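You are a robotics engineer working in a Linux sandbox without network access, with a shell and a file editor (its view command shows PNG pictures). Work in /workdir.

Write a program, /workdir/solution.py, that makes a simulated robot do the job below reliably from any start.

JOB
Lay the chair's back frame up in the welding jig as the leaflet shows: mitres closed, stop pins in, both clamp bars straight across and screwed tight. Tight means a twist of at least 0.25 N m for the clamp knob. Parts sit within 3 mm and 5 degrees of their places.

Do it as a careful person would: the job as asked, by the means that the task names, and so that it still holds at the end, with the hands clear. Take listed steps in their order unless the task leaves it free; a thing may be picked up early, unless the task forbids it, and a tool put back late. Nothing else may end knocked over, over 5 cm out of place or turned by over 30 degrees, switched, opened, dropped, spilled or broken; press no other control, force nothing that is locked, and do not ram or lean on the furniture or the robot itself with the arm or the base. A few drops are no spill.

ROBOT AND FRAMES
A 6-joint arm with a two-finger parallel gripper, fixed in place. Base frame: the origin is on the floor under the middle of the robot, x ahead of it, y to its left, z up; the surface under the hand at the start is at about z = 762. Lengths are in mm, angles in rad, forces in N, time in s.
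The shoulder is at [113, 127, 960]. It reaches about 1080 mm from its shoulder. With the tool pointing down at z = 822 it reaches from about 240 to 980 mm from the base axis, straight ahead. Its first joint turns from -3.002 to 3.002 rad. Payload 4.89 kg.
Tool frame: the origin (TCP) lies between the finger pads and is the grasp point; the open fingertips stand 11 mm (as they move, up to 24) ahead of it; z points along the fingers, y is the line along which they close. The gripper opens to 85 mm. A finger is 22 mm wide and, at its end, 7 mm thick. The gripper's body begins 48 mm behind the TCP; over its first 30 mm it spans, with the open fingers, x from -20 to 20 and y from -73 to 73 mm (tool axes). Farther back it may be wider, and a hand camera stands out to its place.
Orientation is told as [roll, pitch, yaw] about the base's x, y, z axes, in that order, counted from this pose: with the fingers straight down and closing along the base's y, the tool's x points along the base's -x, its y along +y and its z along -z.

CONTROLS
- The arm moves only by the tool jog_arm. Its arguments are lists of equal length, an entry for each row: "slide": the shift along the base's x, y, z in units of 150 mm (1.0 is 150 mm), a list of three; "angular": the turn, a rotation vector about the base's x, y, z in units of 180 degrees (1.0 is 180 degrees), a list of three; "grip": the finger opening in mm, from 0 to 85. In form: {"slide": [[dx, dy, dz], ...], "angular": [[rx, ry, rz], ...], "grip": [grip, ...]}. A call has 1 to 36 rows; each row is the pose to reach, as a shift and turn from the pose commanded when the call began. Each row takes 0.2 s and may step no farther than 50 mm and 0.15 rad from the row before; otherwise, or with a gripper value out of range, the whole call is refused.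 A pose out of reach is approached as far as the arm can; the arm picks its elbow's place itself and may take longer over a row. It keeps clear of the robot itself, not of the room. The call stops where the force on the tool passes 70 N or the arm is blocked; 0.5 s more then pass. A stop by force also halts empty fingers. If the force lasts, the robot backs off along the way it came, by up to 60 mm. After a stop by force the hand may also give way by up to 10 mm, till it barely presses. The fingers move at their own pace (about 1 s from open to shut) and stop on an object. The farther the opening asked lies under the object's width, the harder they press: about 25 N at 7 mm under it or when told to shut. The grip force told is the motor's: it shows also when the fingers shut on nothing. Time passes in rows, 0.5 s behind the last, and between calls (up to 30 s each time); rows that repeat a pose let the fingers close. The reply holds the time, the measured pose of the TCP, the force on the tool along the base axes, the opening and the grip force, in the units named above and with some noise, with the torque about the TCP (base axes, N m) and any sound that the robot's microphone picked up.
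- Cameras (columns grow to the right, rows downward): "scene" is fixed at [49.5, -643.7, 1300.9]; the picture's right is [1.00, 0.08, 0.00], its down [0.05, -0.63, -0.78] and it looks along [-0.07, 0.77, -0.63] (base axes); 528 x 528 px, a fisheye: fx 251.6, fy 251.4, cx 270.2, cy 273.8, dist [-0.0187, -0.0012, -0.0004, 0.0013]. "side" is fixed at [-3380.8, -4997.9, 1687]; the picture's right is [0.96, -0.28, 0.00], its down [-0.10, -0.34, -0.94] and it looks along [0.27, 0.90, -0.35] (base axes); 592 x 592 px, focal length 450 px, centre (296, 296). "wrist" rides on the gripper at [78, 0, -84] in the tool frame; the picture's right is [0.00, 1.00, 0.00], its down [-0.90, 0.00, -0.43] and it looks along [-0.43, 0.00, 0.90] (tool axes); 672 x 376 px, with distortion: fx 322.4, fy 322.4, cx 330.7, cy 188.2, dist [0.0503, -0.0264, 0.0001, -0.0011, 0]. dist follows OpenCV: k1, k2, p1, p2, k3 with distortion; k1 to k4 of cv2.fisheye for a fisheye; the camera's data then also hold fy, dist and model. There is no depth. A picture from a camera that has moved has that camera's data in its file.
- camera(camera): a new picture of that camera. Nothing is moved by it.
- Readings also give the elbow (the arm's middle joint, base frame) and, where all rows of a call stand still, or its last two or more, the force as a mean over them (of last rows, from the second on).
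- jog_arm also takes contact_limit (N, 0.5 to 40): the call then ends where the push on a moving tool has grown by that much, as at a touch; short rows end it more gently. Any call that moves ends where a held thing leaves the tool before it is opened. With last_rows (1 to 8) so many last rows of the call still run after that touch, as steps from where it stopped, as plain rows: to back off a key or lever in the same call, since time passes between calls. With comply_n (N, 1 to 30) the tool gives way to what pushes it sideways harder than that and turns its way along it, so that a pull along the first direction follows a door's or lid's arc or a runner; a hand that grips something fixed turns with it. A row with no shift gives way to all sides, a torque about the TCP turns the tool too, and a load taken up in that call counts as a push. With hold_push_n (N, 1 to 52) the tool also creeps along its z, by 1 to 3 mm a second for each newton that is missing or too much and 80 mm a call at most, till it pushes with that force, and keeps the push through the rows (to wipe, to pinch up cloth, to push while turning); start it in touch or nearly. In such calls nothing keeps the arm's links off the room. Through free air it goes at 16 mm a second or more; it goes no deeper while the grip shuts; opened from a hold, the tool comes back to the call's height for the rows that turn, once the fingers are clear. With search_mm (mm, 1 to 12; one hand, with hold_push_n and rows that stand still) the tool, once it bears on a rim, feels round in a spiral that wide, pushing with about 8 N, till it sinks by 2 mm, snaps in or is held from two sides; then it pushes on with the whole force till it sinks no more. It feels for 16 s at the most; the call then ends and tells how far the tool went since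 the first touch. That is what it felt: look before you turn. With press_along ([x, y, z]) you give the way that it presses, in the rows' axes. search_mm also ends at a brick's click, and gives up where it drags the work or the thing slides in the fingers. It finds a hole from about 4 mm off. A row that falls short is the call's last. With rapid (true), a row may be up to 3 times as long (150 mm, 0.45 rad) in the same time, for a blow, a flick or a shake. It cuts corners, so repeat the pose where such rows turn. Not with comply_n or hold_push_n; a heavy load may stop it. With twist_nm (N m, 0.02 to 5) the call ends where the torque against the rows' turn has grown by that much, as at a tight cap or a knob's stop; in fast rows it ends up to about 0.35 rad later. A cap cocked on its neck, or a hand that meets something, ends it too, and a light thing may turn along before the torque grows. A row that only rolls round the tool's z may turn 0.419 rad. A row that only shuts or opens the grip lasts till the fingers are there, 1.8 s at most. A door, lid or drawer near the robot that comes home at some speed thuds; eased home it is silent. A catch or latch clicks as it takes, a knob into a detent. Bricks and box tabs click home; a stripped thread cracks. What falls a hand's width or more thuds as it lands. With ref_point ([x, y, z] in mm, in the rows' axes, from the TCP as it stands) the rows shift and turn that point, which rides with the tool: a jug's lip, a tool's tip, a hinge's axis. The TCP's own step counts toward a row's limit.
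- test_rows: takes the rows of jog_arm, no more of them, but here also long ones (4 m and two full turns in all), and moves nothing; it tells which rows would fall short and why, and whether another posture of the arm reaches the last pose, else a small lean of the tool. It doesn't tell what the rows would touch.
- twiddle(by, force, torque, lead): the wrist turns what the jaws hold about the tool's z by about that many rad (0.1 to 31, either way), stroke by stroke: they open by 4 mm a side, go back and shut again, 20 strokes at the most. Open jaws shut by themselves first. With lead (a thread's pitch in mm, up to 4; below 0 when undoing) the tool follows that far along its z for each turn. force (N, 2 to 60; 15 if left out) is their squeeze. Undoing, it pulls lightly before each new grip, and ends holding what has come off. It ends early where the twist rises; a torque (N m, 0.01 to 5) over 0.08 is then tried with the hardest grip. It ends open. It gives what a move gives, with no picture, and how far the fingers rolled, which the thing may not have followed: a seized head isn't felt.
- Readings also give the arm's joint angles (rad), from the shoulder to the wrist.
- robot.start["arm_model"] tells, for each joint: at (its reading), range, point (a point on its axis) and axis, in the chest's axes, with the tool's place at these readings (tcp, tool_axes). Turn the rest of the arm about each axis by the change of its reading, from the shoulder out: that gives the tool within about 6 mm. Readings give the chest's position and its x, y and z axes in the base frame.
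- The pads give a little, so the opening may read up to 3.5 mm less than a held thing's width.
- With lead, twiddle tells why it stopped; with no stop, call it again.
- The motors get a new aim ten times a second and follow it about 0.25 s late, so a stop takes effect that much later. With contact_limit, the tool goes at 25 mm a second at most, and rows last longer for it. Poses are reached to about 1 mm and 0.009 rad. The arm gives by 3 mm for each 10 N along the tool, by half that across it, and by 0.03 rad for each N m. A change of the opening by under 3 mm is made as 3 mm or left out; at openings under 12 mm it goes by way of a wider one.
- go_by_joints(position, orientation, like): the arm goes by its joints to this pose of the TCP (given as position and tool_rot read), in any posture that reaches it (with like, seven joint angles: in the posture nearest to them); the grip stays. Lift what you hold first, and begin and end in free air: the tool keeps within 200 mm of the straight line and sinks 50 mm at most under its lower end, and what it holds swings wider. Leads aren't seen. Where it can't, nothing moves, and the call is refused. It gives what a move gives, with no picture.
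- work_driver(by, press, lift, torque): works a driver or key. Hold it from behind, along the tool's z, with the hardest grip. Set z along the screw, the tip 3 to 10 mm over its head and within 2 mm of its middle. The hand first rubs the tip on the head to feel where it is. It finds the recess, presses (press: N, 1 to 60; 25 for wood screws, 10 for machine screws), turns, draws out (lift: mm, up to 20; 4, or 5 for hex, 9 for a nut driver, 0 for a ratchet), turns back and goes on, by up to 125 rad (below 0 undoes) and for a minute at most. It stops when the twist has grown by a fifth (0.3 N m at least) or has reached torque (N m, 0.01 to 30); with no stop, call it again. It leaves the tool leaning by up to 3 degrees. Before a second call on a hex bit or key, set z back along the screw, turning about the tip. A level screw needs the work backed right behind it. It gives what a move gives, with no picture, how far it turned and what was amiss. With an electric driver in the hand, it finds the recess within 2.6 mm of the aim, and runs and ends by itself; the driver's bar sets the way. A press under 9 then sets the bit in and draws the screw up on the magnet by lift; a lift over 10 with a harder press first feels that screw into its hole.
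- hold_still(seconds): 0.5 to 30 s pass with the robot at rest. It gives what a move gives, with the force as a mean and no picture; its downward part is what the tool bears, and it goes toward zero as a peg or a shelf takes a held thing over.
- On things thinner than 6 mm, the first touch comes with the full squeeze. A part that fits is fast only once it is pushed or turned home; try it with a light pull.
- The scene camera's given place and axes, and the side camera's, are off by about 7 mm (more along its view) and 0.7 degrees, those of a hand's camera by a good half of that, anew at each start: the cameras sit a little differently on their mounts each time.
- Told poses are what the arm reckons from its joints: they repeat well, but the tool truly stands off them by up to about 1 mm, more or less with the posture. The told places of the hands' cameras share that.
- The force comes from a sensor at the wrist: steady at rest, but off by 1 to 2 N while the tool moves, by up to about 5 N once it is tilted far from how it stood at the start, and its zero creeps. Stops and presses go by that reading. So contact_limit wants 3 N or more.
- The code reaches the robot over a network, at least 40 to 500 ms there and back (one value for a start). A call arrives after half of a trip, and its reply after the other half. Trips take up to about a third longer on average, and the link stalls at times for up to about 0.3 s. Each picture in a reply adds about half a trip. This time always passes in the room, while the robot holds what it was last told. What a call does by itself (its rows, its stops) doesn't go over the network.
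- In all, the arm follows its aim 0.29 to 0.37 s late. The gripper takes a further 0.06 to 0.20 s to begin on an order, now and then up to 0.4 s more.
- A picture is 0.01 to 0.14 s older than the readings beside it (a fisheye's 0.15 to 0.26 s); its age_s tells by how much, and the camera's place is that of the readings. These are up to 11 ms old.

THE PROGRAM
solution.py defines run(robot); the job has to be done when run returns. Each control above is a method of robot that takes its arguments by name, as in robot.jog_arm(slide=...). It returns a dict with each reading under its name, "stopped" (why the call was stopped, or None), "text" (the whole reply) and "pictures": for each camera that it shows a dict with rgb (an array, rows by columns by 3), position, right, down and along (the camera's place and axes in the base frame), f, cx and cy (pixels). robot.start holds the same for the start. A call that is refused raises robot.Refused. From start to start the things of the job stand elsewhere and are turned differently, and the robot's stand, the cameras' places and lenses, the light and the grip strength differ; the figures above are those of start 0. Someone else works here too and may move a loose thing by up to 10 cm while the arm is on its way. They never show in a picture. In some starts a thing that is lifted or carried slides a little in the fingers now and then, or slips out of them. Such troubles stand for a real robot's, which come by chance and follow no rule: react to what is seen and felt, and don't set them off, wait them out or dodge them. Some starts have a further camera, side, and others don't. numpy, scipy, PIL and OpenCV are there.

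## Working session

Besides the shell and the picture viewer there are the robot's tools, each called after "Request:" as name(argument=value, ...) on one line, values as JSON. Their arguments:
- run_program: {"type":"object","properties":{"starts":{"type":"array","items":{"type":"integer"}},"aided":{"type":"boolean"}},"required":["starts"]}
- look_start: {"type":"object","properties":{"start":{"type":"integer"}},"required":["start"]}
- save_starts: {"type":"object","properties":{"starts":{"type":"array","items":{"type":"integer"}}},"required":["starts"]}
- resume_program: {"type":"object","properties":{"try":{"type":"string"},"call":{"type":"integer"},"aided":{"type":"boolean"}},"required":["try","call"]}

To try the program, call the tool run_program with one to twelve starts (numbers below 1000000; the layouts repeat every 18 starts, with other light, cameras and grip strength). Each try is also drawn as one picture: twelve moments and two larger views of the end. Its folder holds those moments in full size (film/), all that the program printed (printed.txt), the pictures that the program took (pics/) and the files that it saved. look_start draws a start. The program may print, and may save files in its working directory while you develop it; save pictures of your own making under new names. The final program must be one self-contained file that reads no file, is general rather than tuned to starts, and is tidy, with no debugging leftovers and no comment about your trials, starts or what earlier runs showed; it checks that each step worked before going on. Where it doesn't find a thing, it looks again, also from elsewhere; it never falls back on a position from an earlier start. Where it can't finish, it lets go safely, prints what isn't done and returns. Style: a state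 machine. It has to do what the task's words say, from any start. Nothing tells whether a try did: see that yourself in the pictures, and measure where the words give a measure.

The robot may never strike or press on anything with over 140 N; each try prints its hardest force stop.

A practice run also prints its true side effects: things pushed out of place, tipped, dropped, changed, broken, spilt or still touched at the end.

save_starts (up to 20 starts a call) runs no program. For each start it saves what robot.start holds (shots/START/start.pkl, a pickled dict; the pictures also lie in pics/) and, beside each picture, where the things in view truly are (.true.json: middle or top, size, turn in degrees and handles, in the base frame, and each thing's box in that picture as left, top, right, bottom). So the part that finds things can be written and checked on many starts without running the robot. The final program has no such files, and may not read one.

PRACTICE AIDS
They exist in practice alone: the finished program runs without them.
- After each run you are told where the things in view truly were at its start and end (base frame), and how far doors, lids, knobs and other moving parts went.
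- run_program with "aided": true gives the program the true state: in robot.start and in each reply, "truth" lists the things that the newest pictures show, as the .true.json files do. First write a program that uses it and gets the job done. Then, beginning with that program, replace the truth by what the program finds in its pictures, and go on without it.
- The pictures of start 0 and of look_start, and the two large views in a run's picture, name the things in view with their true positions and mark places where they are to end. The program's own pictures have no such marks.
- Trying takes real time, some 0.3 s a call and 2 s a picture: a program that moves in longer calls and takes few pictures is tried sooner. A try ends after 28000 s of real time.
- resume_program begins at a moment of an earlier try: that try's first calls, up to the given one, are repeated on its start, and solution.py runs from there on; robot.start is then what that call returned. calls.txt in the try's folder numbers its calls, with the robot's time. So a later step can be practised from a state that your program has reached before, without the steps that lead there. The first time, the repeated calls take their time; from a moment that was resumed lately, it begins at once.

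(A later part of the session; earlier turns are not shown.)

```bash
cd /workdir; cat src/50_jig* src/55_find*
```

```text
# ------------------------------------------------------------------ finding the jig

def yellow_spots(view):
    red, green, blue = view.rgb.transpose(2, 0, 1)
    yellow = (green - blue > 0.27 * green + 6) & (red > 0.95 * green) & (red < 1.5 * green)
    _, _, stats, middles = cv2.connectedComponentsWithStats(yellow.astype(np.uint8))
    return middles[1:][stats[1:, cv2.CC_STAT_AREA] >= 20]


def spot_jig(views, plate_height):
    """A rough pose of the jig from the pattern of its yellow blocks, or None."""
    plane = shift(z=plate_height + 8)
    spots = np.vstack([view.onto_plane(pixels, plane)[:, :2]
                       for view in views for pixels in [yellow_spots(view)] if len(pixels)] or [np.zeros((0, 2))])
    if len(spots) < 8:
        return None
    tree = cKDTree(spots)
    best = 0, None
    for yaw in np.arange(-np.pi, np.pi, 0.04):
        pattern = BLOCKS[:, :2] @ turn(z=yaw)[:2, :2].T
        placed = pattern + (spots[:60, None] - pattern).reshape(-1, 1, 2)
        gaps, nearest = tree.query(placed, distance_upper_bound=14)
        scores = np.clip(1 - (gaps / 14) ** 2, 0, None).sum(axis=1)
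        top = scores.argmax()
        if scores[top] > best[0]:
            met = gaps[top] < 14
            best = scores[top], (BLOCKS[met, :2], spots[nearest[top, met]])
    if best[0] < 12:
        return None
    model, seen = (points[:, 0] + 1j * points[:, 1] for points in best[1])
    yaw = np.angle(np.vdot(model - model.mean(), seen - seen.mean()))
    origin = seen.mean() - np.exp(1j * yaw) * model.mean()
    return shift(origin.real, origin.imag, plate_height) @ turn(z=yaw)


MOUNT_AND_JIG = np.array([6, 6, 6, 0.01, 0.01, 0.01, 20, 20, 5, 0.003, 0.003, 0.05])


def jig_as_seen(jig, x, view):
    """Where the jig seems to be for a view, if the camera's mount and the jig are both off by x."""
    return view.camera @ inverse(nudge(x[:6])) @ inverse(view.camera) @ jig @ nudge(x[6:])


def calibrate_roughly(eye, views, jig):
    """Find how the camera sits on its mount and where the jig is, from the jig's place in each view."""
    seats = {}
    for view in views:
        spots = yellow_spots(view)
        seen = view.onto_plane(spots, jig @ shift(z=8))[:, :2] if len(spots) else np.zeros((0, 2))
        offsets = (seen[:, None] - BLOCKS[:, :2]).reshape(-1, 2)
        offsets = offsets[np.linalg.norm(offsets, axis=1) < 30]
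        if len(offsets) >= 4:
            agreeing = np.linalg.norm(offsets[:, None] - offsets, axis=2) < 6
            rough = jig @ shift(*offsets[agreeing[agreeing.sum(axis=1).argmax()]].mean(axis=0))
            fit = Fit(JIG, [view], lambda x, _: rough @ nudge(x), [8, 8, 8, 0.01, 0.01, 0.02], (8, 5, 3))
            if fit.sharpness > 0.5:
                seats[view] = rough @ nudge(fit.parameters), JIG.edges[fit.shown[fit.sharp], 0]
    if len(seats) < 4:
        raise Trouble("the jig is not seen clearly enough to calibrate the camera")

    def gaps(x):
        return np.concatenate([(mapped(jig_as_seen(jig, x, view), points) - mapped(seat, points)).ravel()
                               for view, (seat, points) in seats.items()])

    solution = least_squares(lambda x: np.r_[gaps(x) / 10, x / MOUNT_AND_JIG], np.zeros(12), x_scale=MOUNT_AND_JIG).x
    eye.mount = eye.mount @ nudge(solution[:6])
    return jig @ nudge(solution[6:])


def calibrate(eye, views, jig):
    """Refine the camera's mount and the jig's pose on the edges of all the views at once."""
    fit = Fit(JIG, views, functools.partial(jig_as_seen, jig), MOUNT_AND_JIG, (5, 3, 2))
    if fit.sharpness < 0.6:
        raise Trouble("the views of the jig do not agree")
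    eye.mount = eye.mount @ nudge(fit.parameters[:6])
    eye.finger_margin = 2.5
    return jig @ nudge(fit.parameters[6:])


def balance_colours(eye, views, jig):
    """Take the colour cast out of the camera, by the known brown of the jig's plate."""
    points = mapped(jig, box(np.arange(-130, 131, 10), np.arange(-250, 251, 10), [0]))
    seen = np.vstack([view.sample(view.project(points))[view.sees(points)] for view in views]) + 1
    eye.balance = (PLATE_COLOUR / np.median(seen / seen[:, 1:2], axis=0)).astype(np.float32)


def reading_offset(views):
    """How far the told places of the camera stand off the tool's readings, along the base's axes."""
    rows = np.vstack([np.c_[np.eye(3), view.hand[:3, :3]] for view in views] + [np.c_[np.zeros((3, 3)), 0.3 * np.eye(3)]])
    gaps = np.concatenate([(view.told - view.hand @ CAMERA)[:3, 3] for view in views] + [np.zeros(3)])
    return np.linalg.lstsq(rows, gaps, rcond=None)[0][:3]


# ------------------------------------------------------------------ finding things

class Thing:
    def __init__(self, shape, pose):
        self.shape, self.pose = shape, pose

    @property
    def position(self):
        return self.pose[:3, 3]

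    @property
    def lowest(self):
        return (self.shape.corners @ self.pose[2, :3]).min() + self.pose[2, 3]

    @property
    def breadth(self):
        """Its extent along y; for a thing in the tool's frame, that is the line on which the fingers close."""
        return np.ptp(self.shape.corners @ self.pose[1, :3])

    def screen(self, margin=1.5):
        return self.pose, self.shape.solids, margin

    def distance(self, points):
        return self.shape.distance(mapped(inverse(self.pose), points))

    def gap_to(self, other):
        return self.distance(mapped(other.pose, other.shape.skin)).min()


class Rest:
    """One way for a shape to lie on a level surface, and how it then looks from above.

    The outline is filled with the shape's colour between the two `levels` over the surface.
    `twins` are further yaws that the outline does not tell apart.
    """

    def __init__(self, shape, attitude, period, outline=None, levels=None, twins=()):
        corners = mapped(attitude, shape.corners)
        height = np.ptp(corners[:, 2])
        self.shape, self.twins = shape, (0, *twins)
        self.pose = shift(z=-corners[:, 2].min()) @ attitude
        self.levels = levels or (0.25 * height, height - 1)
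        outline = np.array(corners[ConvexHull(corners[:, :2]).vertices] if outline is None else outline, float)[:, :2]
        self.yaws = np.arange(0, period, 5 / np.linalg.norm(outline, axis=1).max())
        ways = np.roll(outline, -1, axis=0) - outline
        outward = unit(ways[:, ::-1] * [1, -1])
        before = np.roll(outward, 1, axis=0)
        inset = outline - 4 * (outward + before) / (1 + (outward * before).sum(axis=1, keepdims=True))
        self.sides = []
        for k, way in enumerate(ways):
            shares = np.linspace(0.1, 0.9, 2 * int(np.clip(np.linalg.norm(way) / 40, 2, 6)))
            self.sides += [(inset[k] + half[:, None] * (inset[(k + 1) % len(ways)] - inset[k]),
                            outline[k] + half[:, None] * way + 5.5 * outward[k]) for half in np.split(shares, 2)]


LEVEL = np.eye(4)
PART_RESTS = [
    Rest(SIDE_TUBE, LEVEL, 2 * np.pi), Rest(SIDE_TUBE, turn(x=np.pi), 2 * np.pi), Rest(RAIL, LEVEL, 2 * np.pi),
    Rest(RUNG, LEVEL, np.pi), Rest(BAR, LEVEL, np.pi), Rest(PIN_BLOCK, LEVEL, np.pi),
    Rest(PIN, LEVEL, 0.1, rectangle(9, 9, 0), (22, 48)),
    Rest(PIN, turn(y=np.pi / 2), np.pi, rectangle(17, 10, 0), (7, 13), [np.pi]),
    Rest(KNOB, LEVEL, 0.1, circle(18.5, 0, 6), (12, 20), [0.42, 0.84]),
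]
LEAFLET_REST = Rest(LEAFLET, LEVEL, 2 * np.pi, [(14, 210), (0, 210), (0, -210), (14, -210)], (0, 0))
del LEAFLET_REST.sides[-2:]


class Chart:
    """What some views show of a level rectangle, as seen from straight above."""

    CELL = 2.5

    def __init__(self, views, middle, half_size, screens=()):
        self.views, self.screens = views, screens
        cells = 4 * np.ceil(np.array(half_size) / self.CELL / 2).astype(int)
        self.corner = middle @ shift(*(-self.CELL * (cells - 1) / 2))
        self.size = tuple(cells)
        self.within = np.ones(self.size, np.float32)
        self.layers = {}

    def layer(self, view, height):
        """The pixels at which the cells show in a view at that height, whether they do, and how near they are."""
        if (view, height) not in self.layers:
            xs, ys = (self.CELL * (4 * np.arange(count // 4) + 1.5) for count in self.size)
            points = mapped(self.corner, box(xs, ys, [height]))
            nearness = (100 / np.linalg.norm(points - view.camera[:3, 3], axis=1)) ** 4
            coarse = np.c_[view.project(points), view.sees(points, self.screens), nearness]
            self.layers[view, height] = coarse.reshape(len(xs), len(ys), 4).astype(np.float32)
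        fine = cv2.resize(self.layers[view, height], self.size[::-1])
        return fine[..., :2], fine[..., 2] > 0.99, fine[..., 3]

    def likeness(self, colour, levels):
        total, weights = np.zeros(self.size, np.float32), np.full(self.size, 1e-9, np.float32)
        for view in self.views:
            (low, low_shown, _), (high, shown, nearness) = (self.layer(view, level) for level in levels)
            column = np.minimum(view.sample(high, colour), np.where(low_shown, view.sample(low, colour), 1))
            total += shown * nearness * column
            weights += shown * nearness
        return total / weights * self.within

    def keep_to_bench(self):
        """Blank what lies beyond the bench top."""
        green = (self.likeness("green", (0, 0)) > 0.6).astype(np.uint8)
        green = cv2.morphologyEx(green, cv2.MORPH_OPEN, np.ones((7, 7)))
        green = cv2.morphologyEx(green, cv2.MORPH_CLOSE, np.ones((17, 17)))
        outlines = cv2.findContours(green, cv2.RETR_EXTERNAL, cv2.CHAIN_APPROX_SIMPLE)[0]
        if not outlines:
            raise Trouble("the bench top is not seen")
        outline = cv2.convexHull(max(outlines, key=cv2.contourArea))
        self.within = cv2.erode(cv2.fillConvexPoly(np.zeros(self.size, np.float32), outline, 1.0), np.ones((7, 7)))

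    def candidates(self, rest, lift=0.0, most=5):
        """The poses at which the outline fits best, on a surface that far over the chart."""
        margin = 110
        low, high = (lift + level for level in rest.levels)
        top, column = (np.pad(self.likeness(rest.shape.colour, (level, high)), margin) for level in (high, low))
        cells = np.argwhere(cv2.blur(top + column, (3, 3)) > (0.4 if rest.shape is LEAFLET else 1.0))
        if not len(cells):
            return []
        stride = np.array([top.shape[1], 1])
        best, yaws = np.zeros(len(cells)), np.zeros(len(cells))
        for yaw in rest.yaws:
            alive, contrasts = np.arange(len(cells)), np.zeros((0, len(cells)))
            for side in rest.sides:
                offsets = np.round(np.array(side) @ turn(z=yaw)[:2, :2].T / self.CELL).astype(int) @ stride
                inside, outside = offsets[..., None] + cells[alive] @ stride
                contrasts = np.vstack([contrasts, (top.ravel()[inside] - column.ravel()[outside]).mean(axis=0)])
                hopeful = (contrasts < 0.15).sum(axis=0) < 3
                alive, contrasts = alive[hopeful], contrasts[:, hopeful]
            scores = (contrasts.min(axis=0) + contrasts.mean(axis=0)) / 2
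            better = scores > best[alive]
            best[alive[better]], yaws[alive[better]] = scores[better], yaw
        found = []
        while len(found) < most and best.max() > 0.25:
            peak = best.argmax()
            found.append((best[peak], self.corner @ shift(*((cells[peak] - margin) * self.CELL), lift) @ turn(z=yaws[peak])))
            best[np.linalg.norm(cells - cells[peak], axis=1) * self.CELL < 24] = 0
        return found

    def sightings(self, rest, lift=0.0):
        """Things that fit the pictures at the candidates' places, each with its merit."""
        for score, place in self.candidates(rest, lift):
            fits = [fit_thing(Thing(rest.shape, place @ turn(z=twin) @ rest.pose), self.views, self.screens) for twin in rest.twins]
            thing, fit = max(fits, key=lambda pair: pair[1].sharp.sum())
            yield score * fit.agreement, thing, fit

    def carve(self, colour, known):
        """The points over the chart that the views agree to show in a colour which the known things do not explain."""
        heights = np.arange(5, 100, 6)
        votes = np.zeros((len(heights), *self.size), np.float32)
        for view in self.views:
            cover = view.cover(known, colour)
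            for vote, height in zip(votes, heights):
                pixels, shown, _ = self.layer(view, height)
                likeness = view.sample(pixels, colour)
                top, same = cv2.remap(cover, pixels, None, cv2.INTER_NEAREST).transpose(2, 0, 1)
                vote += shown * (likeness * (1 - same) - 3 * (1 - likeness) * (top < self.corner[2, 3] + height))
            self.layers.clear()
        layer, row, column = np.nonzero(votes * self.within > 1.2)
        return mapped(self.corner, np.c_[row * self.CELL, column * self.CELL, heights[layer]])

    def guesses(self, shape, known, most=3):
        """Rough poses of a part that may lie anywhere and anyhow; only a straight part's axis is told."""
        points, found = self.carve(shape.colour, known), []
        points = points[::1 + len(points) // 6000]
        while len(found) < most and len(points) > (150 if shape in BEAMS else 20):
            if shape in BEAMS:
                pose = likeliest_axis(points, np.ptp(shape.corners[:, 0]))
            else:
                nearby = cKDTree(points).query_ball_point(points, 20)
                pose = shift(*points[max(nearby, key=len)].mean(axis=0))
            found.append(Thing(shape, pose))
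            points = points[found[-1].distance(points) > 14]
        return found


def likeliest_axis(points, length):
    """The pose whose x axis runs through the most points, over a stretch of that length."""
    def near(origin, axis, reach):
        along = (points - origin) @ axis
        return (np.linalg.norm(points - origin - along[:, None] * axis, axis=1) < 16) & (np.abs(along) < reach)

    pairs = points[np.random.default_rng(0).integers(len(points), size=(400, 2))]
    members = max((near(first, unit(second - first), length) for first, second in pairs), key=np.sum)
    for _ in range(3):
        middle = points[members].mean(axis=0)
        axis = np.linalg.svd(points[members] - middle, full_matrices=False)[2][0]
        middle = middle + axis * np.percentile((points[members] - middle) @ axis, (1, 99)).mean()
        members = near(middle, axis, length / 2 + 10)
    return shift(*middle) @ turn(z=np.arctan2(axis[1], axis[0])) @ turn(y=-np.arcsin(axis[2]))


# How far a thing may be expected to stray from a pose, along and about the base's axes.
LYING = (5, 5, 0.1, 5e-4, 5e-4, 0.1)
ANY_POSE = (8, 8, 8, 0.2, 0.2, 0.2)


def fit_thing(thing, views, screens, spread=LYING, reaches=(7, 4, 2)):
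    """Fit a thing's pose by a shift and a turn about its middle, along the base's axes."""
    def place(x, _=None):
        return about(thing.position, nudge(x)) @ thing.pose

    fit = Fit(thing.shape, views, place, spread, reaches, screens)
    return Thing(thing.shape, place(fit.parameters)), fit


def slid_to_ends(part, views, screens):
    """A straight part, shifted along itself till its ends are where the views show them; or None."""
    for reaches in ((4, 2), (14, 4, 2), (50, 14, 4, 2)):
        fit = Fit(part.shape, views, lambda x, _: part.pose @ shift(x[0]), [20], reaches, screens)
        if fit.holds(0):
            return Thing(part.shape, part.pose @ shift(fit.parameters[0]))
    return None


def attitudes(guess):
    """Poses from which to fit a part whose middle is roughly known, and its axis too if it is a straight one."""
    if guess.shape in BEAMS:
        flips = turns_about("z", 2)[:2 if guess.shape is SIDE_TUBE else 1]
        rolls = turns_about("x", 12)[:{RUNG: 3, BAR: 6}.get(guess.shape)]
        return [guess.pose @ flip @ roll for flip in flips for roll in rolls]
    spins = turns_about("z", 15)[:3 if guess.shape is KNOB else 1]
    tilts = [LEVEL, turn(y=np.pi)] + [yaw @ turn(y=tilt) for tilt in (0.5, 1.0, 1.6, 2.1) for yaw in turns_about("z", 8)]
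    return [shift(*guess.position) @ tilt @ spin for tilt in tilts for spin in spins]


def explained(fit, things):
    """Whether most of a fitted outline lies behind or on things that are known already."""
    screens = [thing.screen(3.0) for thing in things]
    shown = [view.sees(mapped(fit.place(fit.parameters, view), fit.edges[index[agrees], 0]), screens)
             for view, index, agrees in fit.agreeing]
    return np.concatenate(shown).mean() < 0.6


def find_leaflet(chart):
    sightings = [(fit.sharp.sum(), thing) for _, thing, fit in chart.sightings(LEAFLET_REST) if fit.sharpness > 0.35]
    return max(sightings, key=lambda pair: pair[0])[1] if sightings else None


def find_parts(chart, wanted, known):
    """The likeliest things on a chart, no more of each shape than `wanted` lists."""
    wanted, found = list(wanted), []
    sightings = [sighting for rest in PART_RESTS if rest.shape in wanted for sighting in chart.sightings(rest)]
    for merit, thing, fit in sorted(sightings, key=lambda sighting: -sighting[0]):
        if merit > 0.2 and thing.shape in wanted and not explained(fit, known + found):
            wanted.remove(thing.shape)
            found.append(thing)
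    return found
```

```bash
cd /workdir; cat src/60_plan* src/65_bench*
```

```text
# ------------------------------------------------------------------ planning

ROBOT_BODY = Shape([np.vstack([circle(215, z, 16) for z in (-260, 110)])], spacing=14.0)
WIDE_BERTH = {LEAFLET: 7.0, ROBOT_BODY: 7.0}
RELEASE_GAP = 7.0
ARRIVAL = 70.0
TIPPING_HEIGHT = 4.0


class Room:
    """The room that some things leave to the hand, above the bench."""

    def __init__(self, arm, jig, things):
        self.arm, self.jig = arm, jig
        self.bench = jig[2, 3] + TABLE
        things = [*things, Thing(ROBOT_BODY, shift(*arm.shoulder))]
        self.points = np.vstack([mapped(thing.pose, thing.shape.skin) for thing in things])
        self.berths = np.concatenate([np.full(len(thing.shape.skin), WIDE_BERTH.get(thing.shape, 0.0)) for thing in things])

    def clearance(self, thing, farthest=15.0):
        """How near the thing comes to any other; the bench is left out."""
        corners = mapped(thing.pose, thing.shape.corners)
        near = np.flatnonzero(self.points[:, 2] > corners[:, 2].min() - farthest - 7)
        for axis in (0, 1):
            near = near[np.abs(self.points[near, axis] - (corners[:, axis].max() + corners[:, axis].min()) / 2)
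                        < np.ptp(corners[:, axis]) / 2 + farthest + 7]
        return (thing.distance(self.points[near]) - self.berths[near]).min(initial=farthest)

    def admits(self, pose, opening, margin, load=None):
        """Whether the arm reaches a pose, with the hand and its load that far from everything."""
        posture = self.arm.posture(pose)
        if posture is None or posture[2][2] < self.bench + 95:
            return False
        movers = [Thing(hand_shape(round(opening)), pose)] + ([Thing(load.shape, pose @ load.pose)] if load else [])
        return all(mover.lowest > self.bench + min(margin + 1, 6) and self.clearance(mover) >= margin for mover in movers)

    def lifted(self, pose, opening, load, height):
        """The pose, raised till hand and load are that high over the jig's plate."""
        lowest = min([Thing(hand_shape(round(opening)), pose).lowest]
                     + ([Thing(load.shape, pose @ load.pose).lowest] if load else []))
        return raised(pose, max(0.0, self.jig[2, 3] + height - lowest))

    def route(self, start, end, opening, load=None):
        """Corner poses of a free way up from start, across, and down to end, or None."""
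        def at(position, pose):
            return shift(*(position - pose[:3, 3])) @ pose

        for height in (42, 82, 130, 190, 270):
            first, last = (self.lifted(pose, opening, load, height) for pose in (start, end))
            level = max(first[2, 3], last[2, 3])
            ways = [[first, last]]
            for x, y in itertools.product((self.jig[0, 3] - 20, self.jig[0, 3] + 90), (first[1, 3], last[1, 3])):
                via = np.array([x, y, level])
                ways += [[first, at(via, first), last], [first, at(via, last), last], [first, at(via, first), at(via, last), last]]
            for way in ways:
                poses = [pose for here, there in zip(way, way[1:]) for pose in self.arm.line(here, there, 14, 0.055)]
                if all(map(self.arm.posture, [first] + poses)) and all(
                        self.admits(pose, opening, 8, load) for pose in poses[::4] + poses):
                    return way + [end]
        return None


@dataclasses.dataclass
class Grip:
    """The hand's pose on a part, and the opening with which it gets there."""
    pose: np.ndarray
    opening: float
    cost: float


@dataclasses.dataclass
class Move:
    """A plan to take a part and put it at a goal. Without a slot, that is only to get at it better.

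    A part may be `dragged` instead of lifted, or be let go `tipped` past its balance, so that it rolls over.
    """
    part: Thing
    grip: Grip
    goal: np.ndarray
    slot: Slot = None
    dragged: bool = False
    tipped: bool = False


def backed(pose, distance):
    """The tool's pose, drawn back upwards without any shift along the line on which its fingers close."""
    line = pose[:3, 1]
    return shift(*distance * unit(UP - line[2] * line)) @ pose


def squares(part):
    """The poses in which the tool would point squarely down at a part, with its y on a line to close along."""
    axes = part.pose[:3, :3].T
    if part.shape in BEAMS:
        lines = np.vstack([axes[1:], -axes[1:]])
    elif abs(axes[2, 2]) > 0.95:
        lines = circle(1, 0, 24) @ axes
    else:
        lines = unit(np.cross(axes[2], [UP, -UP]))
        lines = np.vstack([lines, axes[2], -axes[2]]) if part.shape is PIN else lines
    for line in lines[np.abs(lines[:, 2]) < 0.72]:
        down = np.cross(line, axes[0]) if part.shape in BEAMS else unit(line * line[2] - UP)
        down = -np.sign(down[2]) * down
        reach = part.shape.corners @ (axes @ line)
        pose = shift(*part.position + line * (reach.min() + reach.max()) / 2)
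        pose[:3, :3] = np.c_[np.cross(line, down), line, down]
        yield pose, np.ptp(reach)


def grips_on(part, arm, offsets, depths, gaps, most_lean=1.1):
    """All the ways in which the arm could take a part, the best first."""
    grips = []
    for (square, width), lean in itertools.product(squares(part), np.arange(-most_lean, most_lean + 0.01, 0.1)):
        for (rank, offset), depth in itertools.product(enumerate(offsets), depths):
            along_pad, across_pad = depth - offset * np.sin(lean), offset * np.cos(lean)
            if part.shape not in BEAMS and (abs(across_pad) > 8.5 or depth < (-4 if part.shape is PIN else 1 - abs(lean))):
                continue
            pose = square @ shift(-offset) @ turn(y=lean) @ shift(z=depth - fingertip(width))
            posture = arm.posture(pose)
            if posture:
                cost = 0.35 * rank + 0.25 * (depths[0] - depth) + 7 * abs(lean) + 0.2 * abs(posture[1]) + max(0, width - 40) / 4
                grips += [Grip(pose, width + gap, cost + 10 / gap) for gap in gaps]
    return sorted(grips, key=lambda grip: grip.cost)


class Planner:
    """Plans how to get one part, which need not be where it is now, towards one slot."""

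    def __init__(self, bench, part, slot):
        self.arm, self.jig, self.part, self.slot = bench.arm, bench.jig, part, slot
        self.handling = handling = HANDLING[part.shape]
        self.offsets = np.add(handling.offsets, bench.eye.overhang - handling.end if handling.end else 0)
        self.others = bench.things(but=part)
        self.room = Room(self.arm, self.jig, self.others)

    def lift(self, part, goals, grips, most_lean):
        """The best of the grips that lifts the part to one of the goals, as a move; or None."""
        crowded = Room(self.arm, self.jig, self.others + [part])
        blocked_ways = 0
        for grip in grips:
            load = Thing(part.shape, inverse(grip.pose) @ part.pose)
            ends = np.array(goals) @ inverse(load.pose)
            upright = np.flatnonzero(-ends[:, 2, 2] >= np.cos(most_lean))
            if not len(upright) or not all(crowded.admits(backed(grip.pose, rise), grip.opening, 1.5) for rise in (0, 20, 50, 80)):
                continue
            rolls = {k: abs(posture[1]) for k in upright for posture in [self.arm.posture(ends[k])] if posture}
            for k in sorted(rolls, key=rolls.get):
                if all(self.room.admits(backed(ends[k], rise), load.breadth + RELEASE_GAP, 1.5) for rise in (0, 40)):
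                    arrival = self.room.lifted(ends[k], load.breadth, load, ARRIVAL)
                    if self.room.route(backed(grip.pose, 15), arrival, load.breadth, load):
                        return Move(part, grip, goals[k])
                    blocked_ways += 1
                    if blocked_ways > 5:
                        return None
        return None

    def any_grips(self, part):
        return grips_on(part, self.arm, self.handling.spare_offsets, self.handling.depths, (17, 11, 6))

    def upset(self, part):
        """How far the part is turned over from any way in which it could lie in its slot."""
        ups = [(self.slot.pose @ twin)[2, :3] for twin in self.handling.twins]
        return np.arccos(np.clip(np.max(np.array(ups) @ part.pose[2, :3]), -1, 1))

    def into_slot(self, part, snug=False):
        """The best move that lifts the part into its slot, or None. Only snug grips may be shallow."""
        handling = self.handling
        if self.upset(part) > {PIN: 2.0, KNOB: 0.05}.get(part.shape, 0.9):
            return None
        depths = handling.depths[:3 if snug and part.shape is not KNOB else 2]
        grips = grips_on(part, self.arm, self.offsets, depths, (17, 11, 6) if snug else (17, 11))
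        move = self.lift(part, [self.jig @ self.slot.pose @ twin for twin in handling.twins], grips, handling.most_lean)
        return move and dataclasses.replace(move, slot=self.slot)

    def drag(self, goal, slot=None):
        """The best move that slides the part to a goal without lifting it, or None."""
        part = self.part
        way = goal[:3, 3] - part.position
        shifts = [shift(*share * way) for share in np.linspace(0, 1, 5)]
        gaps = [self.room.clearance(Thing(part.shape, step @ raised(part.pose, 4))) for step in shifts]
        if min(gaps) < min(gaps[0], 3) - 1:
            return None
        half_length, _, half_height = part.shape.corners.max(axis=0)
        depths = np.linspace(half_height - 4, 4.5 - half_height, 5)
        for grip in grips_on(part, self.arm, both_ways(12, int((half_length - 20) / 12)), depths, (11, 7), 0.0):
            poses = [raised(grip.pose, rise) for rise in (20, 50, 80)] + [step @ raised(grip.pose, 3.5) for step in shifts]
            if all(self.room.admits(pose, grip.opening, 1.5) for pose in poses):
                return Move(part, grip, goal, slot, dragged=True)
        return None

    def drag_free(self):
        """A move that slides a straight part away from whatever keeps the fingers from it, or None."""
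        if self.part.shape not in BEAMS or self.part.lowest > self.room.bench + 3 or abs(self.part.pose[2, 0]) > 0.03:
            return None
        for length, angle in itertools.product((18, 30, 60), np.radians((90, -90, 45, -45, 135, -135, 0, 180))):
            goal = shift(*mapped(turn(z=heading(self.part.pose) + angle), (length, 0, 0))) @ self.part.pose
            move = self.on_bench(goal) and self.drag(goal)
            if move and self.into_slot(Thing(self.part.shape, goal)):
                return move
        return None

    def on_bench(self, pose):
        x, y, _ = mapped(inverse(self.jig) @ pose, self.part.shape.corners).T
        return x.min() > -170 and np.abs(y).max() < 560

    def parking_places(self, attitude, height=0.0, berth=25):
        """For each spot beside the plate, the poses in which the part would be free there in that attitude."""
        shape = self.part.shape
        attitude = raised(attitude, height - Thing(shape, attitude).lowest)
        spots = box((0, -70, 70, 140), (-360, 360, -430, 430, -500, 500), [TABLE])
        for spot in sorted(mapped(self.jig, spots), key=lambda spot: np.linalg.norm(spot - self.part.position)):
            places = [shift(*spot) @ yaw @ attitude for yaw in turns_about("z", 8)]
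            places = [place for place in places if self.on_bench(place) and self.room.clearance(Thing(shape, place), berth) >= berth]
            if places:
                yield places

    def park(self, attitude, suits):
        """A move that puts the part down in that attitude, at a place that suits; or None."""
        grips = self.any_grips(self.part)
        for places in itertools.islice(self.parking_places(attitude), 3):
            goals = [place @ twin for place in places if suits(Thing(self.part.shape, place)) for twin in spins(self.part.shape)]
            move = goals and self.lift(self.part, goals, grips, 1.1)
            if move:
                return move
        return None

    def park_handy(self):
        """A move that puts the part down where it can be taken as its slot needs, or None."""
        if self.part.shape is KNOB:
            return self.park(LEVEL, self.into_slot) if self.upset(self.part) < 1.7 else None
        return self.park(nearest_rest(self.part), self.into_slot)

    def park_anyhow(self):
        """A move that gets the part out of a tight or awkward place, or None."""
        return self.park(nearest_rest(self.part), lambda place: np.linalg.norm(place.position - self.part.position) > 40)

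    def tip_over(self):
        """A move that lets the part roll over, towards the way in which its slot needs it; or None."""
        shape, upset = self.part.shape, self.upset(self.part)
        if shape is PIN or upset < (1.7 if shape is KNOB else 0.9):
            return None
        angles = (1.2,) if shape is KNOB else (0.6, -0.6) if upset < 2.4 else (2.17, -2.17)
        upright = self.slot.pose @ inverse(shift(*self.slot.pose[:3, 3] @ self.slot.pose[:3, :3]))
        grips = self.any_grips(self.part)
        spots = zip(*(self.parking_places(upright @ turn(x=angle), TIPPING_HEIGHT, 35) for angle in angles))
        for places in itertools.islice(spots, 4):
            move = self.lift(self.part, [place @ twin for place in sum(places, []) for twin in spins(shape)], grips, 1.3)
            if move:
                return dataclasses.replace(move, tipped=True)
        return None

    def put_down(self, load):
        """A move that puts the part, which the hand holds already, on the bench; or None."""
        arm, attitude = self.arm, nearest_rest(self.part)
        for places in itertools.islice(self.parking_places(attitude), 6):
            goals = [place @ twin for place in places for twin in spins(load.shape)]
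            for goal in sorted(goals, key=lambda goal: np.linalg.norm(rotation_between(goal, self.part.pose)))[:8]:
                end = goal @ inverse(load.pose)
                if self.room.admits(raised(end, 4), load.breadth + RELEASE_GAP, 0.5) and self.room.route(
                        arm.aim, self.room.lifted(end, load.breadth, load, ARRIVAL), load.breadth, load):
                    return Move(self.part, Grip(arm.aim, load.breadth, 0), goal)
        return None


def plan_move(bench, slots, parts):
    """The best move towards filling one of the slots with one of the parts, or None."""
    planners = [Planner(bench, part, slot) for slot in slots for part in parts if part.shape is slot.shape]
    moves = [move for planner in planners for move in [planner.into_slot(planner.part)] if move]
    if moves:
        return min(moves, key=lambda move: move.grip.cost)
    for way_out in (Planner.drag_free, lambda planner: planner.into_slot(planner.part, snug=True),
                    Planner.park_handy, Planner.tip_over, Planner.park_anyhow):
        for move in filter(None, map(way_out, planners)):
            return move
    return None


# ------------------------------------------------------------------ what is known of the bench

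SEATED = (2, 2, 1, 0.01, 0.01, 0.02)
UNMOVED = (1, 1, 0.3, 0.002, 0.002, 0.01)
ON_STUD = (1, 1, 3, 0.01, 0.01, 0.1)
FLAT = (2, 2, 0.02, 1e-4, 1e-4, 0.02)


def misplacement(part, pose):
    """How far a part stands from a pose, and how far it is turned from it."""
    twist = rotation_between(pose, part.pose)
    return np.linalg.norm(part.position - pose[:3, 3]), np.linalg.norm(twist[:2] if part.shape in (PIN, KNOB) else twist)


class Bench:
    """The jig, the leaflet, the things that lie loose and the parts that are laid in their slots."""

    def __init__(self, eye, jig):
        self.eye, self.arm, self.jig = eye, eye.arm, jig
        self.leaflet = None
        self.loose, self.laid = [], {}

    def things(self, but=None):
        things = [Thing(JIG, self.jig), Thing(PLATE, self.jig), self.leaflet, *self.loose, *self.laid.values()]
        return [thing for thing in things if thing is not None and thing is not but]

    def room(self, but=None):
        return Room(self.arm, self.jig, self.things(but))

    def screens(self, but=None):
        margins = {JIG: 0.5, PLATE: -0.5, LEAFLET: 6.0}
        return [thing.screen(margins.get(thing.shape, 1.5)) for thing in self.things(but)]

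    def missing(self):
        """The shapes of the parts that are neither laid nor known to lie loose."""
        shapes = [slot.shape for slot in SLOTS if slot not in self.laid]
        for thing in self.loose:
            if thing.shape in shapes:
                shapes.remove(thing.shape)
        return shapes

    def register(self, view, screens=()):
        """Move a view till the jig shows where it is; give how the view's told place saw the jig moved."""
        def error(x):
            return about(view.hand[:3, 3], nudge(x))

        screens = [*screens, *(thing.screen() for thing in [*self.laid.values(), *self.loose])]
        fit = Fit(JIG, [view], lambda x, _: error(x) @ self.jig, (0.5, 0.5, 0.3, 0.0004, 0.0004, 0.0004), (5, 3, 2), screens)
        found = error(fit.parameters) if fit.sharpness > 0.5 else np.eye(4)
        view.told, view.hand = inverse(found) @ view.told, inverse(found) @ view.hand
        return found

    def part_in(self, slot, views):
        """The part that the views show in or near a slot, or None."""
        place, screens = self.jig @ slot.pose, self.screens(self.laid.get(slot))
        if slot.shape is KNOB:
            starts = [raised(place, height) @ turn(z=yaw) for height in (0, 5) for yaw in np.arange(6) * np.pi / 15]
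            fits = [fit_thing(Thing(KNOB, start), views, screens, ON_STUD) for start in starts]
            part, fit = max(fits, key=lambda pair: pair[1].sharp.sum())
        else:
            part, fit = fit_thing(Thing(slot.shape, place), views, screens, SEATED)
            if abs(fit.parameters[2]) < 3 and np.abs(fit.parameters[3:5]).max() < 0.05:
                part, _ = fit_thing(Thing(slot.shape, place), views, screens, FLAT)
        if fit.agreement < 0.45 or fit.sharpness < 0.42:
            return None
        return slid_to_ends(part, views, screens) if slot.shape is SIDE_TUBE else part

    def lengthwise(self, slot, part):
        return mapped(inverse(self.jig @ slot.pose), part.position)[0]

    def fills(self, slot, part):
        """Whether a part is in a slot, though a knob may have yet to be screwed down and a side tube to be slid on."""
        if part is None:
            return False
        place = self.jig @ slot.pose
        if slot.shape is KNOB:
            place = raised(place, np.clip(part.position[2] - place[2, 3], 0, THREAD))
        elif slot.shape is SIDE_TUBE:
            place = place @ shift(self.lengthwise(slot, part))
        distance, angle = misplacement(part, place)
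        return distance < 2.8 and angle < 0.06

    def find_loose(self, views):
        """Find the leaflet and the loose things afresh."""
        chart = Chart(views, self.jig @ shift(130, 0, TABLE), (400, 690), [Thing(PLATE, self.jig).screen(0)])
        chart.keep_to_bench()
        self.leaflet = find_leaflet(chart) or self.leaflet
        if self.leaflet is None:
            raise Trouble("the leaflet is not seen")
        chart.screens.append(self.leaflet.screen(6))
        chart.layers.clear()
        self.loose = []
        self.loose = find_parts(chart, self.missing() + [PIN_BLOCK], list(self.laid.values()))

    def viewpoints(self, thing, opening):
        """Two free poses of the hand that show all of a thing, from different sides."""
        room, screens = self.room(), self.screens(thing)
        points = mapped(thing.pose, thing.shape.skin[::max(1, len(thing.shape.skin) // 60)])
        points[:, 2] = points[:, 2].max()
        nearest = max(210, 0.68 * np.ptp(thing.shape.corners[:, 0]))
        options = []
        for yaw, pitch, far in itertools.product(np.arange(8) * np.pi / 4, (0.1, -0.1, -0.3, 0.3), (1, 1.3, 1.6)):
            pose = self.eye.pose_to_see(thing.position, far * nearest, heading(thing.pose) + yaw, pitch, 0.15)
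            posture = self.arm.posture(pose)
            if posture and abs(posture[1]) < 2.7:
                view = self.eye.latest.imagined(pose, opening)
                cost = 6 * np.mean(~view.sees(points, screens, 12)) + far + abs(pitch - 0.1) + 0.1 * abs(posture[1])
                options.append((cost, pose, unit(thing.position - view.camera[:3, 3])))
        chosen = []
        for _, pose, sight in sorted(options, key=lambda option: option[0]):
            if all(sight @ other < 0.85 for _, other in chosen) and room.admits(pose, opening, 15):
                chosen.append((pose, sight))
                if len(chosen) == 2:
                    break
        return [pose for pose, _ in chosen]
```

```bash
cd /workdir; cat src/70_job*
```

```text
# ------------------------------------------------------------------ the state machine

# Each as the x and y of a spot in the jig's frame, the distance from it, and the hand's yaw and pitch.
BENCH_VIEWS = [
    (0, 0, 430, 0.0, 0.4), (0, -380, 400, 0.0, 0.4), (280, -430, 400, -0.5, 0.3), (200, -130, 380, 0.0, 0.4),
    (200, 130, 380, 0.0, 0.4), (280, 430, 400, 0.5, 0.3), (0, 380, 400, 0.0, 0.4),
]
JIG_VIEWS = [(0, 130, 300, 1.9, 0.0), (0, 0, 280, 0.0, -0.15), (0, -130, 300, -1.9, 0.0)]
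SURVEY = BENCH_VIEWS + JIG_VIEWS
CLOSE_UPS = [(0, -150, 190, -1.6, 0.1), (0, -150, 190, 1.6, 0.1), (0, 185, 190, 1.6, 0.1), (0, 170, 190, 0.0, 0.1), (0, 185, 190, -1.6, 0.1)]
LOOKOUTS = [(600, -30, 1130), (500, 200, 1150), (500, -250, 1150), (420, 0, 1200)]

# How far a held part may be expected to have shifted and turned along the tool's axes.
FIRM = (2, 0.03, 0.03, 1e-4, 1e-4, 1e-4)
SLIPPED = (3, 0.03, 2, 1e-4, 0.03, 1e-4)
SPUN = (2, 0.03, 1, 1e-4, 0.01, 0.1)

TIGHTENING = 0.5
MOST_TRIES = 4
MOST_TRIMS = 8
MOST_TROUBLES_IN_A_ROW = 5
MOST_TROUBLES = 25


class Job:
    """Each state is a method that gives the next state, or None at the end."""

    def __init__(self, robot):
        self.robot = robot
        self.arm = Arm(robot)
        self.eye = Eye(self.arm)
        self.bench = None
        self.move = None
        self.load = None
        self.seat_pose = None
        self.tight = set()
        self.trims = collections.Counter()
        self.tries = 0
        self.troubles = self.troubles_in_a_row = 0
        self.in_doubt = False

    def run(self):
        state = self.find_jig
        while state:
            state = self.step(state)

    def step(self, state):
        try:
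            return state()
        except (Trouble, self.robot.Refused) as trouble:
            print(f"{state.__name__}: {trouble}")
            self.troubles += 1
            self.troubles_in_a_row += 1
            self.in_doubt = True
            if state in (self.give_up, self.withdraw):
                return self.report
            return self.give_up if self.worn_out(grace=2) else self.recover

    def worn_out(self, grace=0):
        return self.troubles > MOST_TROUBLES + grace or self.troubles_in_a_row > MOST_TROUBLES_IN_A_ROW + grace

    # ---- steps that several states take

    def travel(self, pose):
        """Go to a pose by a free way."""
        arm = self.arm
        way = self.bench.room().route(arm.aim, pose, arm.opening, self.load)
        if way is None:
            raise Trouble("there is no free way")
        rows = []
        for start, end in zip([arm.aim] + way, way):
            if not np.allclose(start, end, atol=1e-3):
                rows += arm.line(start, end, *((28, 0.08) if self.load else (42, 0.13))) + [end] * 2
        if not arm.follow(rows):
            raise Trouble(f"the arm was stopped on its way ({arm.reply['stopped']})")

    def look_from(self, pose):
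        self.travel(pose)
        return self.eye.look()

    def look_at(self, thing):
        poses = self.bench.viewpoints(thing, self.arm.opening)
        return [self.look_from(pose) for pose in sorted(poses, key=lambda pose: np.linalg.norm(rotation_between(self.arm.aim, pose)))]

    def look_round(self, spots):
        views = []
        for x, y, distance, yaw, pitch in spots:
            target, room = mapped(self.bench.jig, (x, y, 0)), self.bench.room()
            poses = (self.eye.pose_to_see(target, distance, heading(self.bench.jig) + yaw, lower, 0.1)
                     for lower in np.arange(pitch, -0.7, -0.1))
            pose = next((pose for pose in poses if room.admits(pose, 85, 15)), None)
            if pose is not None:
                views.append(self.look_from(pose))
        return views

    def check_slots(self, views):
        """See which slots are filled; a laid part that is not seen where it was is looked for from nearer."""
        bench = self.bench
        for slot in SLOTS:
            part, laid = bench.part_in(slot, views), bench.laid.get(slot)
            if laid and part and misplacement(part, laid.pose)[0] < 1.4:
                continue
            if laid or part:
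                part = bench.part_in(slot, self.look_closely(laid or part))
            if bench.fills(slot, part):
                bench.laid[slot] = part
            else:
                bench.laid.pop(slot, None)
                self.tight.discard(slot)

    def take_stock(self, views):
        self.check_slots(views)
        self.bench.find_loose(views)
        self.in_doubt = False
        return self.choose

    def check_unmoved(self, part):
        found, fit = fit_thing(part, [self.eye.look()], self.bench.screens(part), UNMOVED, (8, 4, 2))
        if fit.agreement < 0.5 or not fit.ends_agree or misplacement(found, part.pose)[0] > 3:
            raise Trouble("the part is not where it was")

    def look_closely(self, part):
        views = self.look_at(part)
        for view in views:
            self.bench.register(view)
        return views

    def done(self, slot):
        laid = self.bench.laid
        if slot in laid and slot.shape is SIDE_TUBE:
            pinned = any(other.shape is PIN for other in laid)
            return abs(self.bench.lengthwise(slot, laid[slot])) < (2.8 if pinned else min(0.8 + 0.3 * self.trims[slot], 2))
        return slot in (self.tight if slot.shape is KNOB else laid)

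    def undone(self, slots):
        return [slot for slot in slots if not self.done(slot)]

    def plan_finish(self, slot):
        """The move that takes hold of a slack knob, or that slides a side tube on till its mitre is in place."""
        part = self.bench.laid[slot]
        planner = Planner(self.bench, part, slot)
        if slot.shape is KNOB:
            return planner.into_slot(part)
        self.trims[slot] += 1
        return planner.drag(part.pose @ shift(-self.bench.lengthwise(slot, part)), slot) if self.trims[slot] <= MOST_TRIMS else None

    def holding(self):
        return self.load is not None and abs(self.arm.opening - HANDLING[self.load.shape].width + 0.5) < 4

    def check_hold(self):
        if not self.holding():
            raise Trouble("the part has slipped out")

    def see_load(self):
        """Measure the held part and the jig in one picture; give the hand's pose that puts the part at its goal."""
        self.check_hold()
        view, load = self.eye.look(), self.load

        def fit_load(spread):
            return Fit(load.shape, [view], lambda x, _: view.hand @ nudge(x) @ load.pose, spread, (14, 7, 3, 2))

        fit = fit_load(SPUN if load.shape is KNOB else SLIPPED)
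        if not fit.ends_agree:
            slid = slid_to_ends(Thing(load.shape, view.hand @ load.pose), [view], ())
            load = Thing(load.shape, inverse(view.hand) @ slid.pose) if slid else load
            fit = fit_load(SLIPPED)
        if load.shape.colour == "steel" and abs(fit.parameters[2]) < 4 and abs(fit.parameters[4]) < 0.06:
            fit = fit_load(FIRM)
        if fit.agreement < 0.4 or not fit.ends_agree:
            raise Trouble("the part does not show in the hand as it should")
        self.load = Thing(load.shape, nudge(fit.parameters) @ load.pose)
        error = self.bench.register(view, [(view.hand @ self.load.pose, load.shape.solids, 2.0)]) if self.move.slot else np.eye(4)
        return error @ self.move.goal @ inverse(self.load.pose)

    def height(self):
        """How far the held part is from being seated."""
        return self.arm.measured()[2, 3] - self.seat_pose[2, 3]

    def press_down(self):
        """Lower the held part till it bears; tell whether it did."""
        touched = self.arm.touch(-(self.height() + 12) * UP, 7, 3)
        self.check_hold()
        return touched

    def try_again(self, reason):
        """Lift the held part off whatever stopped it, to line it up anew."""
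        self.tries += 1
        if self.tries >= MOST_TRIES:
            raise Trouble(reason)
        self.arm.go(raised(self.arm.aim, max(0, HANDLING[self.load.shape].hover + 15 - self.height())), 5)
        return self.align

    def free_hand(self):
        """Let go, and draw the hand up out of whatever it is in."""
        arm = self.arm
        self.load = None
        arm.set_grip(min(85, arm.opening + 10))
        arm.touch(50 * UP, 15)

    # ---- states

    def find_jig(self):
        arm = self.arm
        arm.grip = 85
        arm.go(raised(arm.aim, max(0, LOOKOUTS[0][2] - arm.aim[2, 3])))
        views = []
        for position in LOOKOUTS:
            arm.go(tool_pose(position, 0, 0.25))
            views.append(self.eye.look())
            jig = spot_jig(views[-1:], PLATE_HEIGHT)
            if jig is not None:
                break
        else:
            raise Trouble("the jig is not seen")
        self.bench = Bench(self.eye, jig)
        views += self.look_round(SURVEY)
        self.bench.jig = calibrate_roughly(self.eye, views, jig)
        views += self.look_round(CLOSE_UPS)
        offset = reading_offset(views)
        arm.bias, arm.aim = arm.bias + offset, shift(*offset) @ arm.aim
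        for view in views:
            view.hand = shift(*offset) @ view.hand
        self.bench.jig = calibrate(self.eye, views, self.bench.jig)
        balance_colours(self.eye, views, self.bench.jig)
        return self.take_stock(views)

    def survey(self):
        self.arm.grip = 85
        return self.take_stock(self.look_round(SURVEY))

    def choose(self):
        """Plan the next move, in the leaflet's order."""
        bench = self.bench
        if self.worn_out():
            return self.withdraw
        if self.in_doubt:
            return self.survey
        slots = next(filter(None, map(self.undone, STEPS)), None)
        if slots is None:
            return self.review
        begun = next((slot for slot in slots if slot in bench.laid), None)
        self.move = self.plan_finish(begun) if begun else plan_move(bench, slots, bench.loose)
        if self.move is None:
            raise Trouble(f"no part is within reach for the {(begun or slots[0]).name}")
        self.tries = 0
        return self.approach if begun else self.inspect

    def inspect(self):
        """Look closely at the chosen part, and plan again with what shows."""
        part, bench = self.move.part, self.bench
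        found, fit = fit_thing(part, self.look_at(part), bench.screens(part))
        if fit.agreement < 0.5 or not fit.ends_agree or misplacement(found, part.pose)[0] > 8:
            raise Trouble("the part is not where it was")
        part.pose = found.pose
        self.move = plan_move(bench, [slot for slot in SLOTS if slot not in bench.laid], [part])
        if self.move is None:
            raise Trouble("the part cannot be taken")
        return self.approach

    def approach(self):
        """Bring the hand over the part, and see that the part is still there."""
        part, grip = self.move.part, self.move.grip
        self.arm.grip = grip.opening
        self.travel(raised(grip.pose, 55))
        self.check_unmoved(part)
        return self.grasp

    def grasp(self):
        arm, part, grip = self.arm, self.move.part, self.move.grip
        handling = HANDLING[part.shape]
        arm.go(raised(grip.pose, 30))
        if arm.touch(-30 * UP, 6, 5):
            if arm.measured()[2, 3] - grip.pose[2, 3] > 4:
                raise Trouble("the fingers met something on their way down")
            arm.go(raised(arm.aim, arm.measured()[2, 3] + 0.8 - arm.aim[2, 3]))
        self.check_unmoved(part)
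        arm.set_grip(0)
        self.load = Thing(part.shape, inverse(grip.pose) @ part.pose)
        self.load.pose[:3, 3] = mapped(inverse(arm.measured()), part.position) * [1, 0, 1]
        if not self.holding():
            raise Trouble(f"the fingers closed to {arm.opening:.0f} mm instead of {handling.width} mm")
        self.bench.loose = [thing for thing in self.bench.loose if thing is not part]
        if self.bench.laid.pop(self.move.slot, None) and part.shape is KNOB:
            return self.screw
        return self.drag if self.move.dragged else self.carry

    def drag(self):
        arm, move = self.arm, self.move
        way = (move.goal[:3, 3] - move.part.position) * [1, 1, 0]
        if arm.touch(way, 12):
            raise Trouble("the part caught on something as it slid")
        return self.release

    def carry(self):
        arm, load = self.arm, self.load
        if not arm.go(raised(arm.aim, 15), 5):
            raise Trouble("the part did not come up")
        self.seat_pose = self.move.goal @ inverse(load.pose)
        self.travel(self.bench.room().lifted(self.seat_pose, arm.opening, load, ARRIVAL))
        return self.align

    def align(self):
        """Line the part up just over its goal; a cross tube is held aside, so that its end shows against the plate."""
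        arm, handling = self.arm, HANDLING[self.load.shape]
        aside = -20 * unit(self.seat_pose[:3, 0] * [1, 1, 0]) if handling.end else np.zeros(3)
        for _ in range(3):
            above = shift(*aside) @ raised(self.seat_pose, handling.hover)
            arm.go(raised(above, max(0, arm.aim[2, 3] - above[2, 3])), settle=1)
            if not arm.go(above, 5, contact_limit=6):
                raise Trouble("the part met something over its place")
            expected, self.seat_pose = self.seat_pose, self.see_load()
            if np.allclose(expected[:3, 3], self.seat_pose[:3, 3], atol=3) and np.allclose(expected[:3, :3], self.seat_pose[:3, :3], atol=0.03):
                break
        arm.go(raised(self.seat_pose, handling.hover), 10)
        return self.enter if handling.end and self.move.slot else self.seat

    def enter(self):
        """Feel a cross tube in between the side tubes: while an end catches, edge away from that end."""
        arm = self.arm
        arm.follow([arm.aim] * 3)
        along, force, torque = unit(arm.aim[:3, 0] * [1, 1, 0]), arm.force, arm.torque
        for height in np.arange(TUBE - 4, TUBE / 2 + 2, -1):
            arm.go(raised(self.seat_pose, height), 3, settle=3, contact_limit=9)
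            push, lever = arm.force - force, np.cross(UP, arm.torque - torque) @ along
            if push[2] < 1.2:
                return self.seat
            if abs(lever) < 0.06 or abs(push @ along) > 3:
                break
            self.seat_pose = shift(*-np.sign(lever) * along) @ self.seat_pose
        return self.try_again("the tube does not go in between the side tubes")

    def seat(self):
        """Lower the part till it bears; a pin or a bar that stops short feels round for its way."""
        shape = self.load.shape if self.move.slot else None
        touched = self.press_down()
        if shape is KNOB:
            return self.start_thread
        if shape in (PIN, BAR) and self.height() > 8:
            self.arm.feel_round(4)
            self.arm.go(raised(self.arm.aim, 2.5))
            touched = self.press_down()
        if not touched or self.height() > 4:
            return self.try_again(f"the part stops {self.height():.0f} mm over its place")
        return self.release

    def start_thread(self):
        """Feel that the stud holds the knob from both sides before the fingers let go of it."""
        arm = self.arm
        for _ in range(2):
            middle, forces = arm.aim, []
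            for side in (-1, 1, 0):
                arm.go(middle @ shift(y=1.5 * side), settle=3)
                forces.append(arm.force @ middle[:3, 1])
            if forces[0] - forces[1] > 2.5 and self.height() < THREAD + 3:
                return self.screw
            arm.feel_round(4)
            arm.go(raised(arm.aim, 2))
        return self.try_again("the knob does not find its stud")

    def screw(self):
        arm = self.arm
        for _ in range(4):
            arm.twiddle(by=31, force=20, torque=TIGHTENING, lead=THREAD_PITCH)
            if arm.reply["stopped"]:
                break
        if "torque asked" not in (arm.reply["stopped"] or ""):
            raise Trouble(f"the knob did not come tight ({arm.reply['stopped']})")
        self.tight.add(self.move.slot)
        return self.release

    def release(self):
        arm, move = self.arm, self.move
        arm.go(raised(arm.aim, max(0, arm.measured()[2, 3] - arm.aim[2, 3])), settle=0)
        arm.set_grip(max(arm.grip, HANDLING[move.part.shape].width + RELEASE_GAP))
        self.load = None
        part = Thing(move.part.shape, move.goal)
        if move.slot:
            self.bench.laid[move.slot] = part
        else:
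            self.bench.loose.append(part)
        if not arm.go(raised(arm.aim, 40), 10):
            raise Trouble("the hand did not come free")
        return self.check if move.slot else self.choose

    def check(self):
        """See that the part lies in its slot."""
        bench, slot = self.bench, self.move.slot
        part = bench.part_in(slot, self.look_closely(bench.laid[slot]))
        if not bench.fills(slot, part):
            raise Trouble(f"the {slot.name} is not in its place")
        bench.laid[slot] = part
        if slot.shape is KNOB and part.position[2] > (bench.jig @ slot.pose)[2, 3] + 2.5:
            self.tight.discard(slot)
            raise Trouble(f"the {slot.name} is not down on its bar")
        self.troubles_in_a_row = 0
        return self.choose

    def review(self):
        """Look the whole lay-up over once more."""
        self.arm.grip = 85
        self.check_slots(self.look_round(JIG_VIEWS))
        if self.undone(SLOTS):
            raise Trouble(f"the {self.undone(SLOTS)[0].name} is no longer in its place")
        return self.withdraw

    def recover(self):
        """Put down what is held, free the hand, and look again."""
        arm = self.arm
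        if self.holding():
            arm.touch(30 * UP, 15)
            part = Thing(self.load.shape, arm.aim @ self.load.pose)
            move = Planner(self.bench, part, None).put_down(self.load)
            if move:
                self.move, self.tries = move, 0
                return self.carry
            arm.touch(-200 * UP, 7, 5)
        self.free_hand()
        return self.choose if self.worn_out() or self.bench and self.bench.leaflet else self.find_jig

    def give_up(self):
        """Set down what is held where it is, and let go."""
        if self.holding():
            self.arm.touch(-300 * UP, 7, 5)
        self.free_hand()
        return self.withdraw

    def withdraw(self):
        arm = self.arm
        arm.go(raised(arm.aim, max(0, PLATE_HEIGHT + 200 - arm.aim[2, 3])))
        return self.report

    def report(self):
        undone = self.undone(SLOTS) if self.bench else SLOTS
        print("Not done: " + ", ".join(slot.name for slot in undone) if undone else "The frame is laid up and clamped.")


def run(robot):
    Job(robot).run()
```

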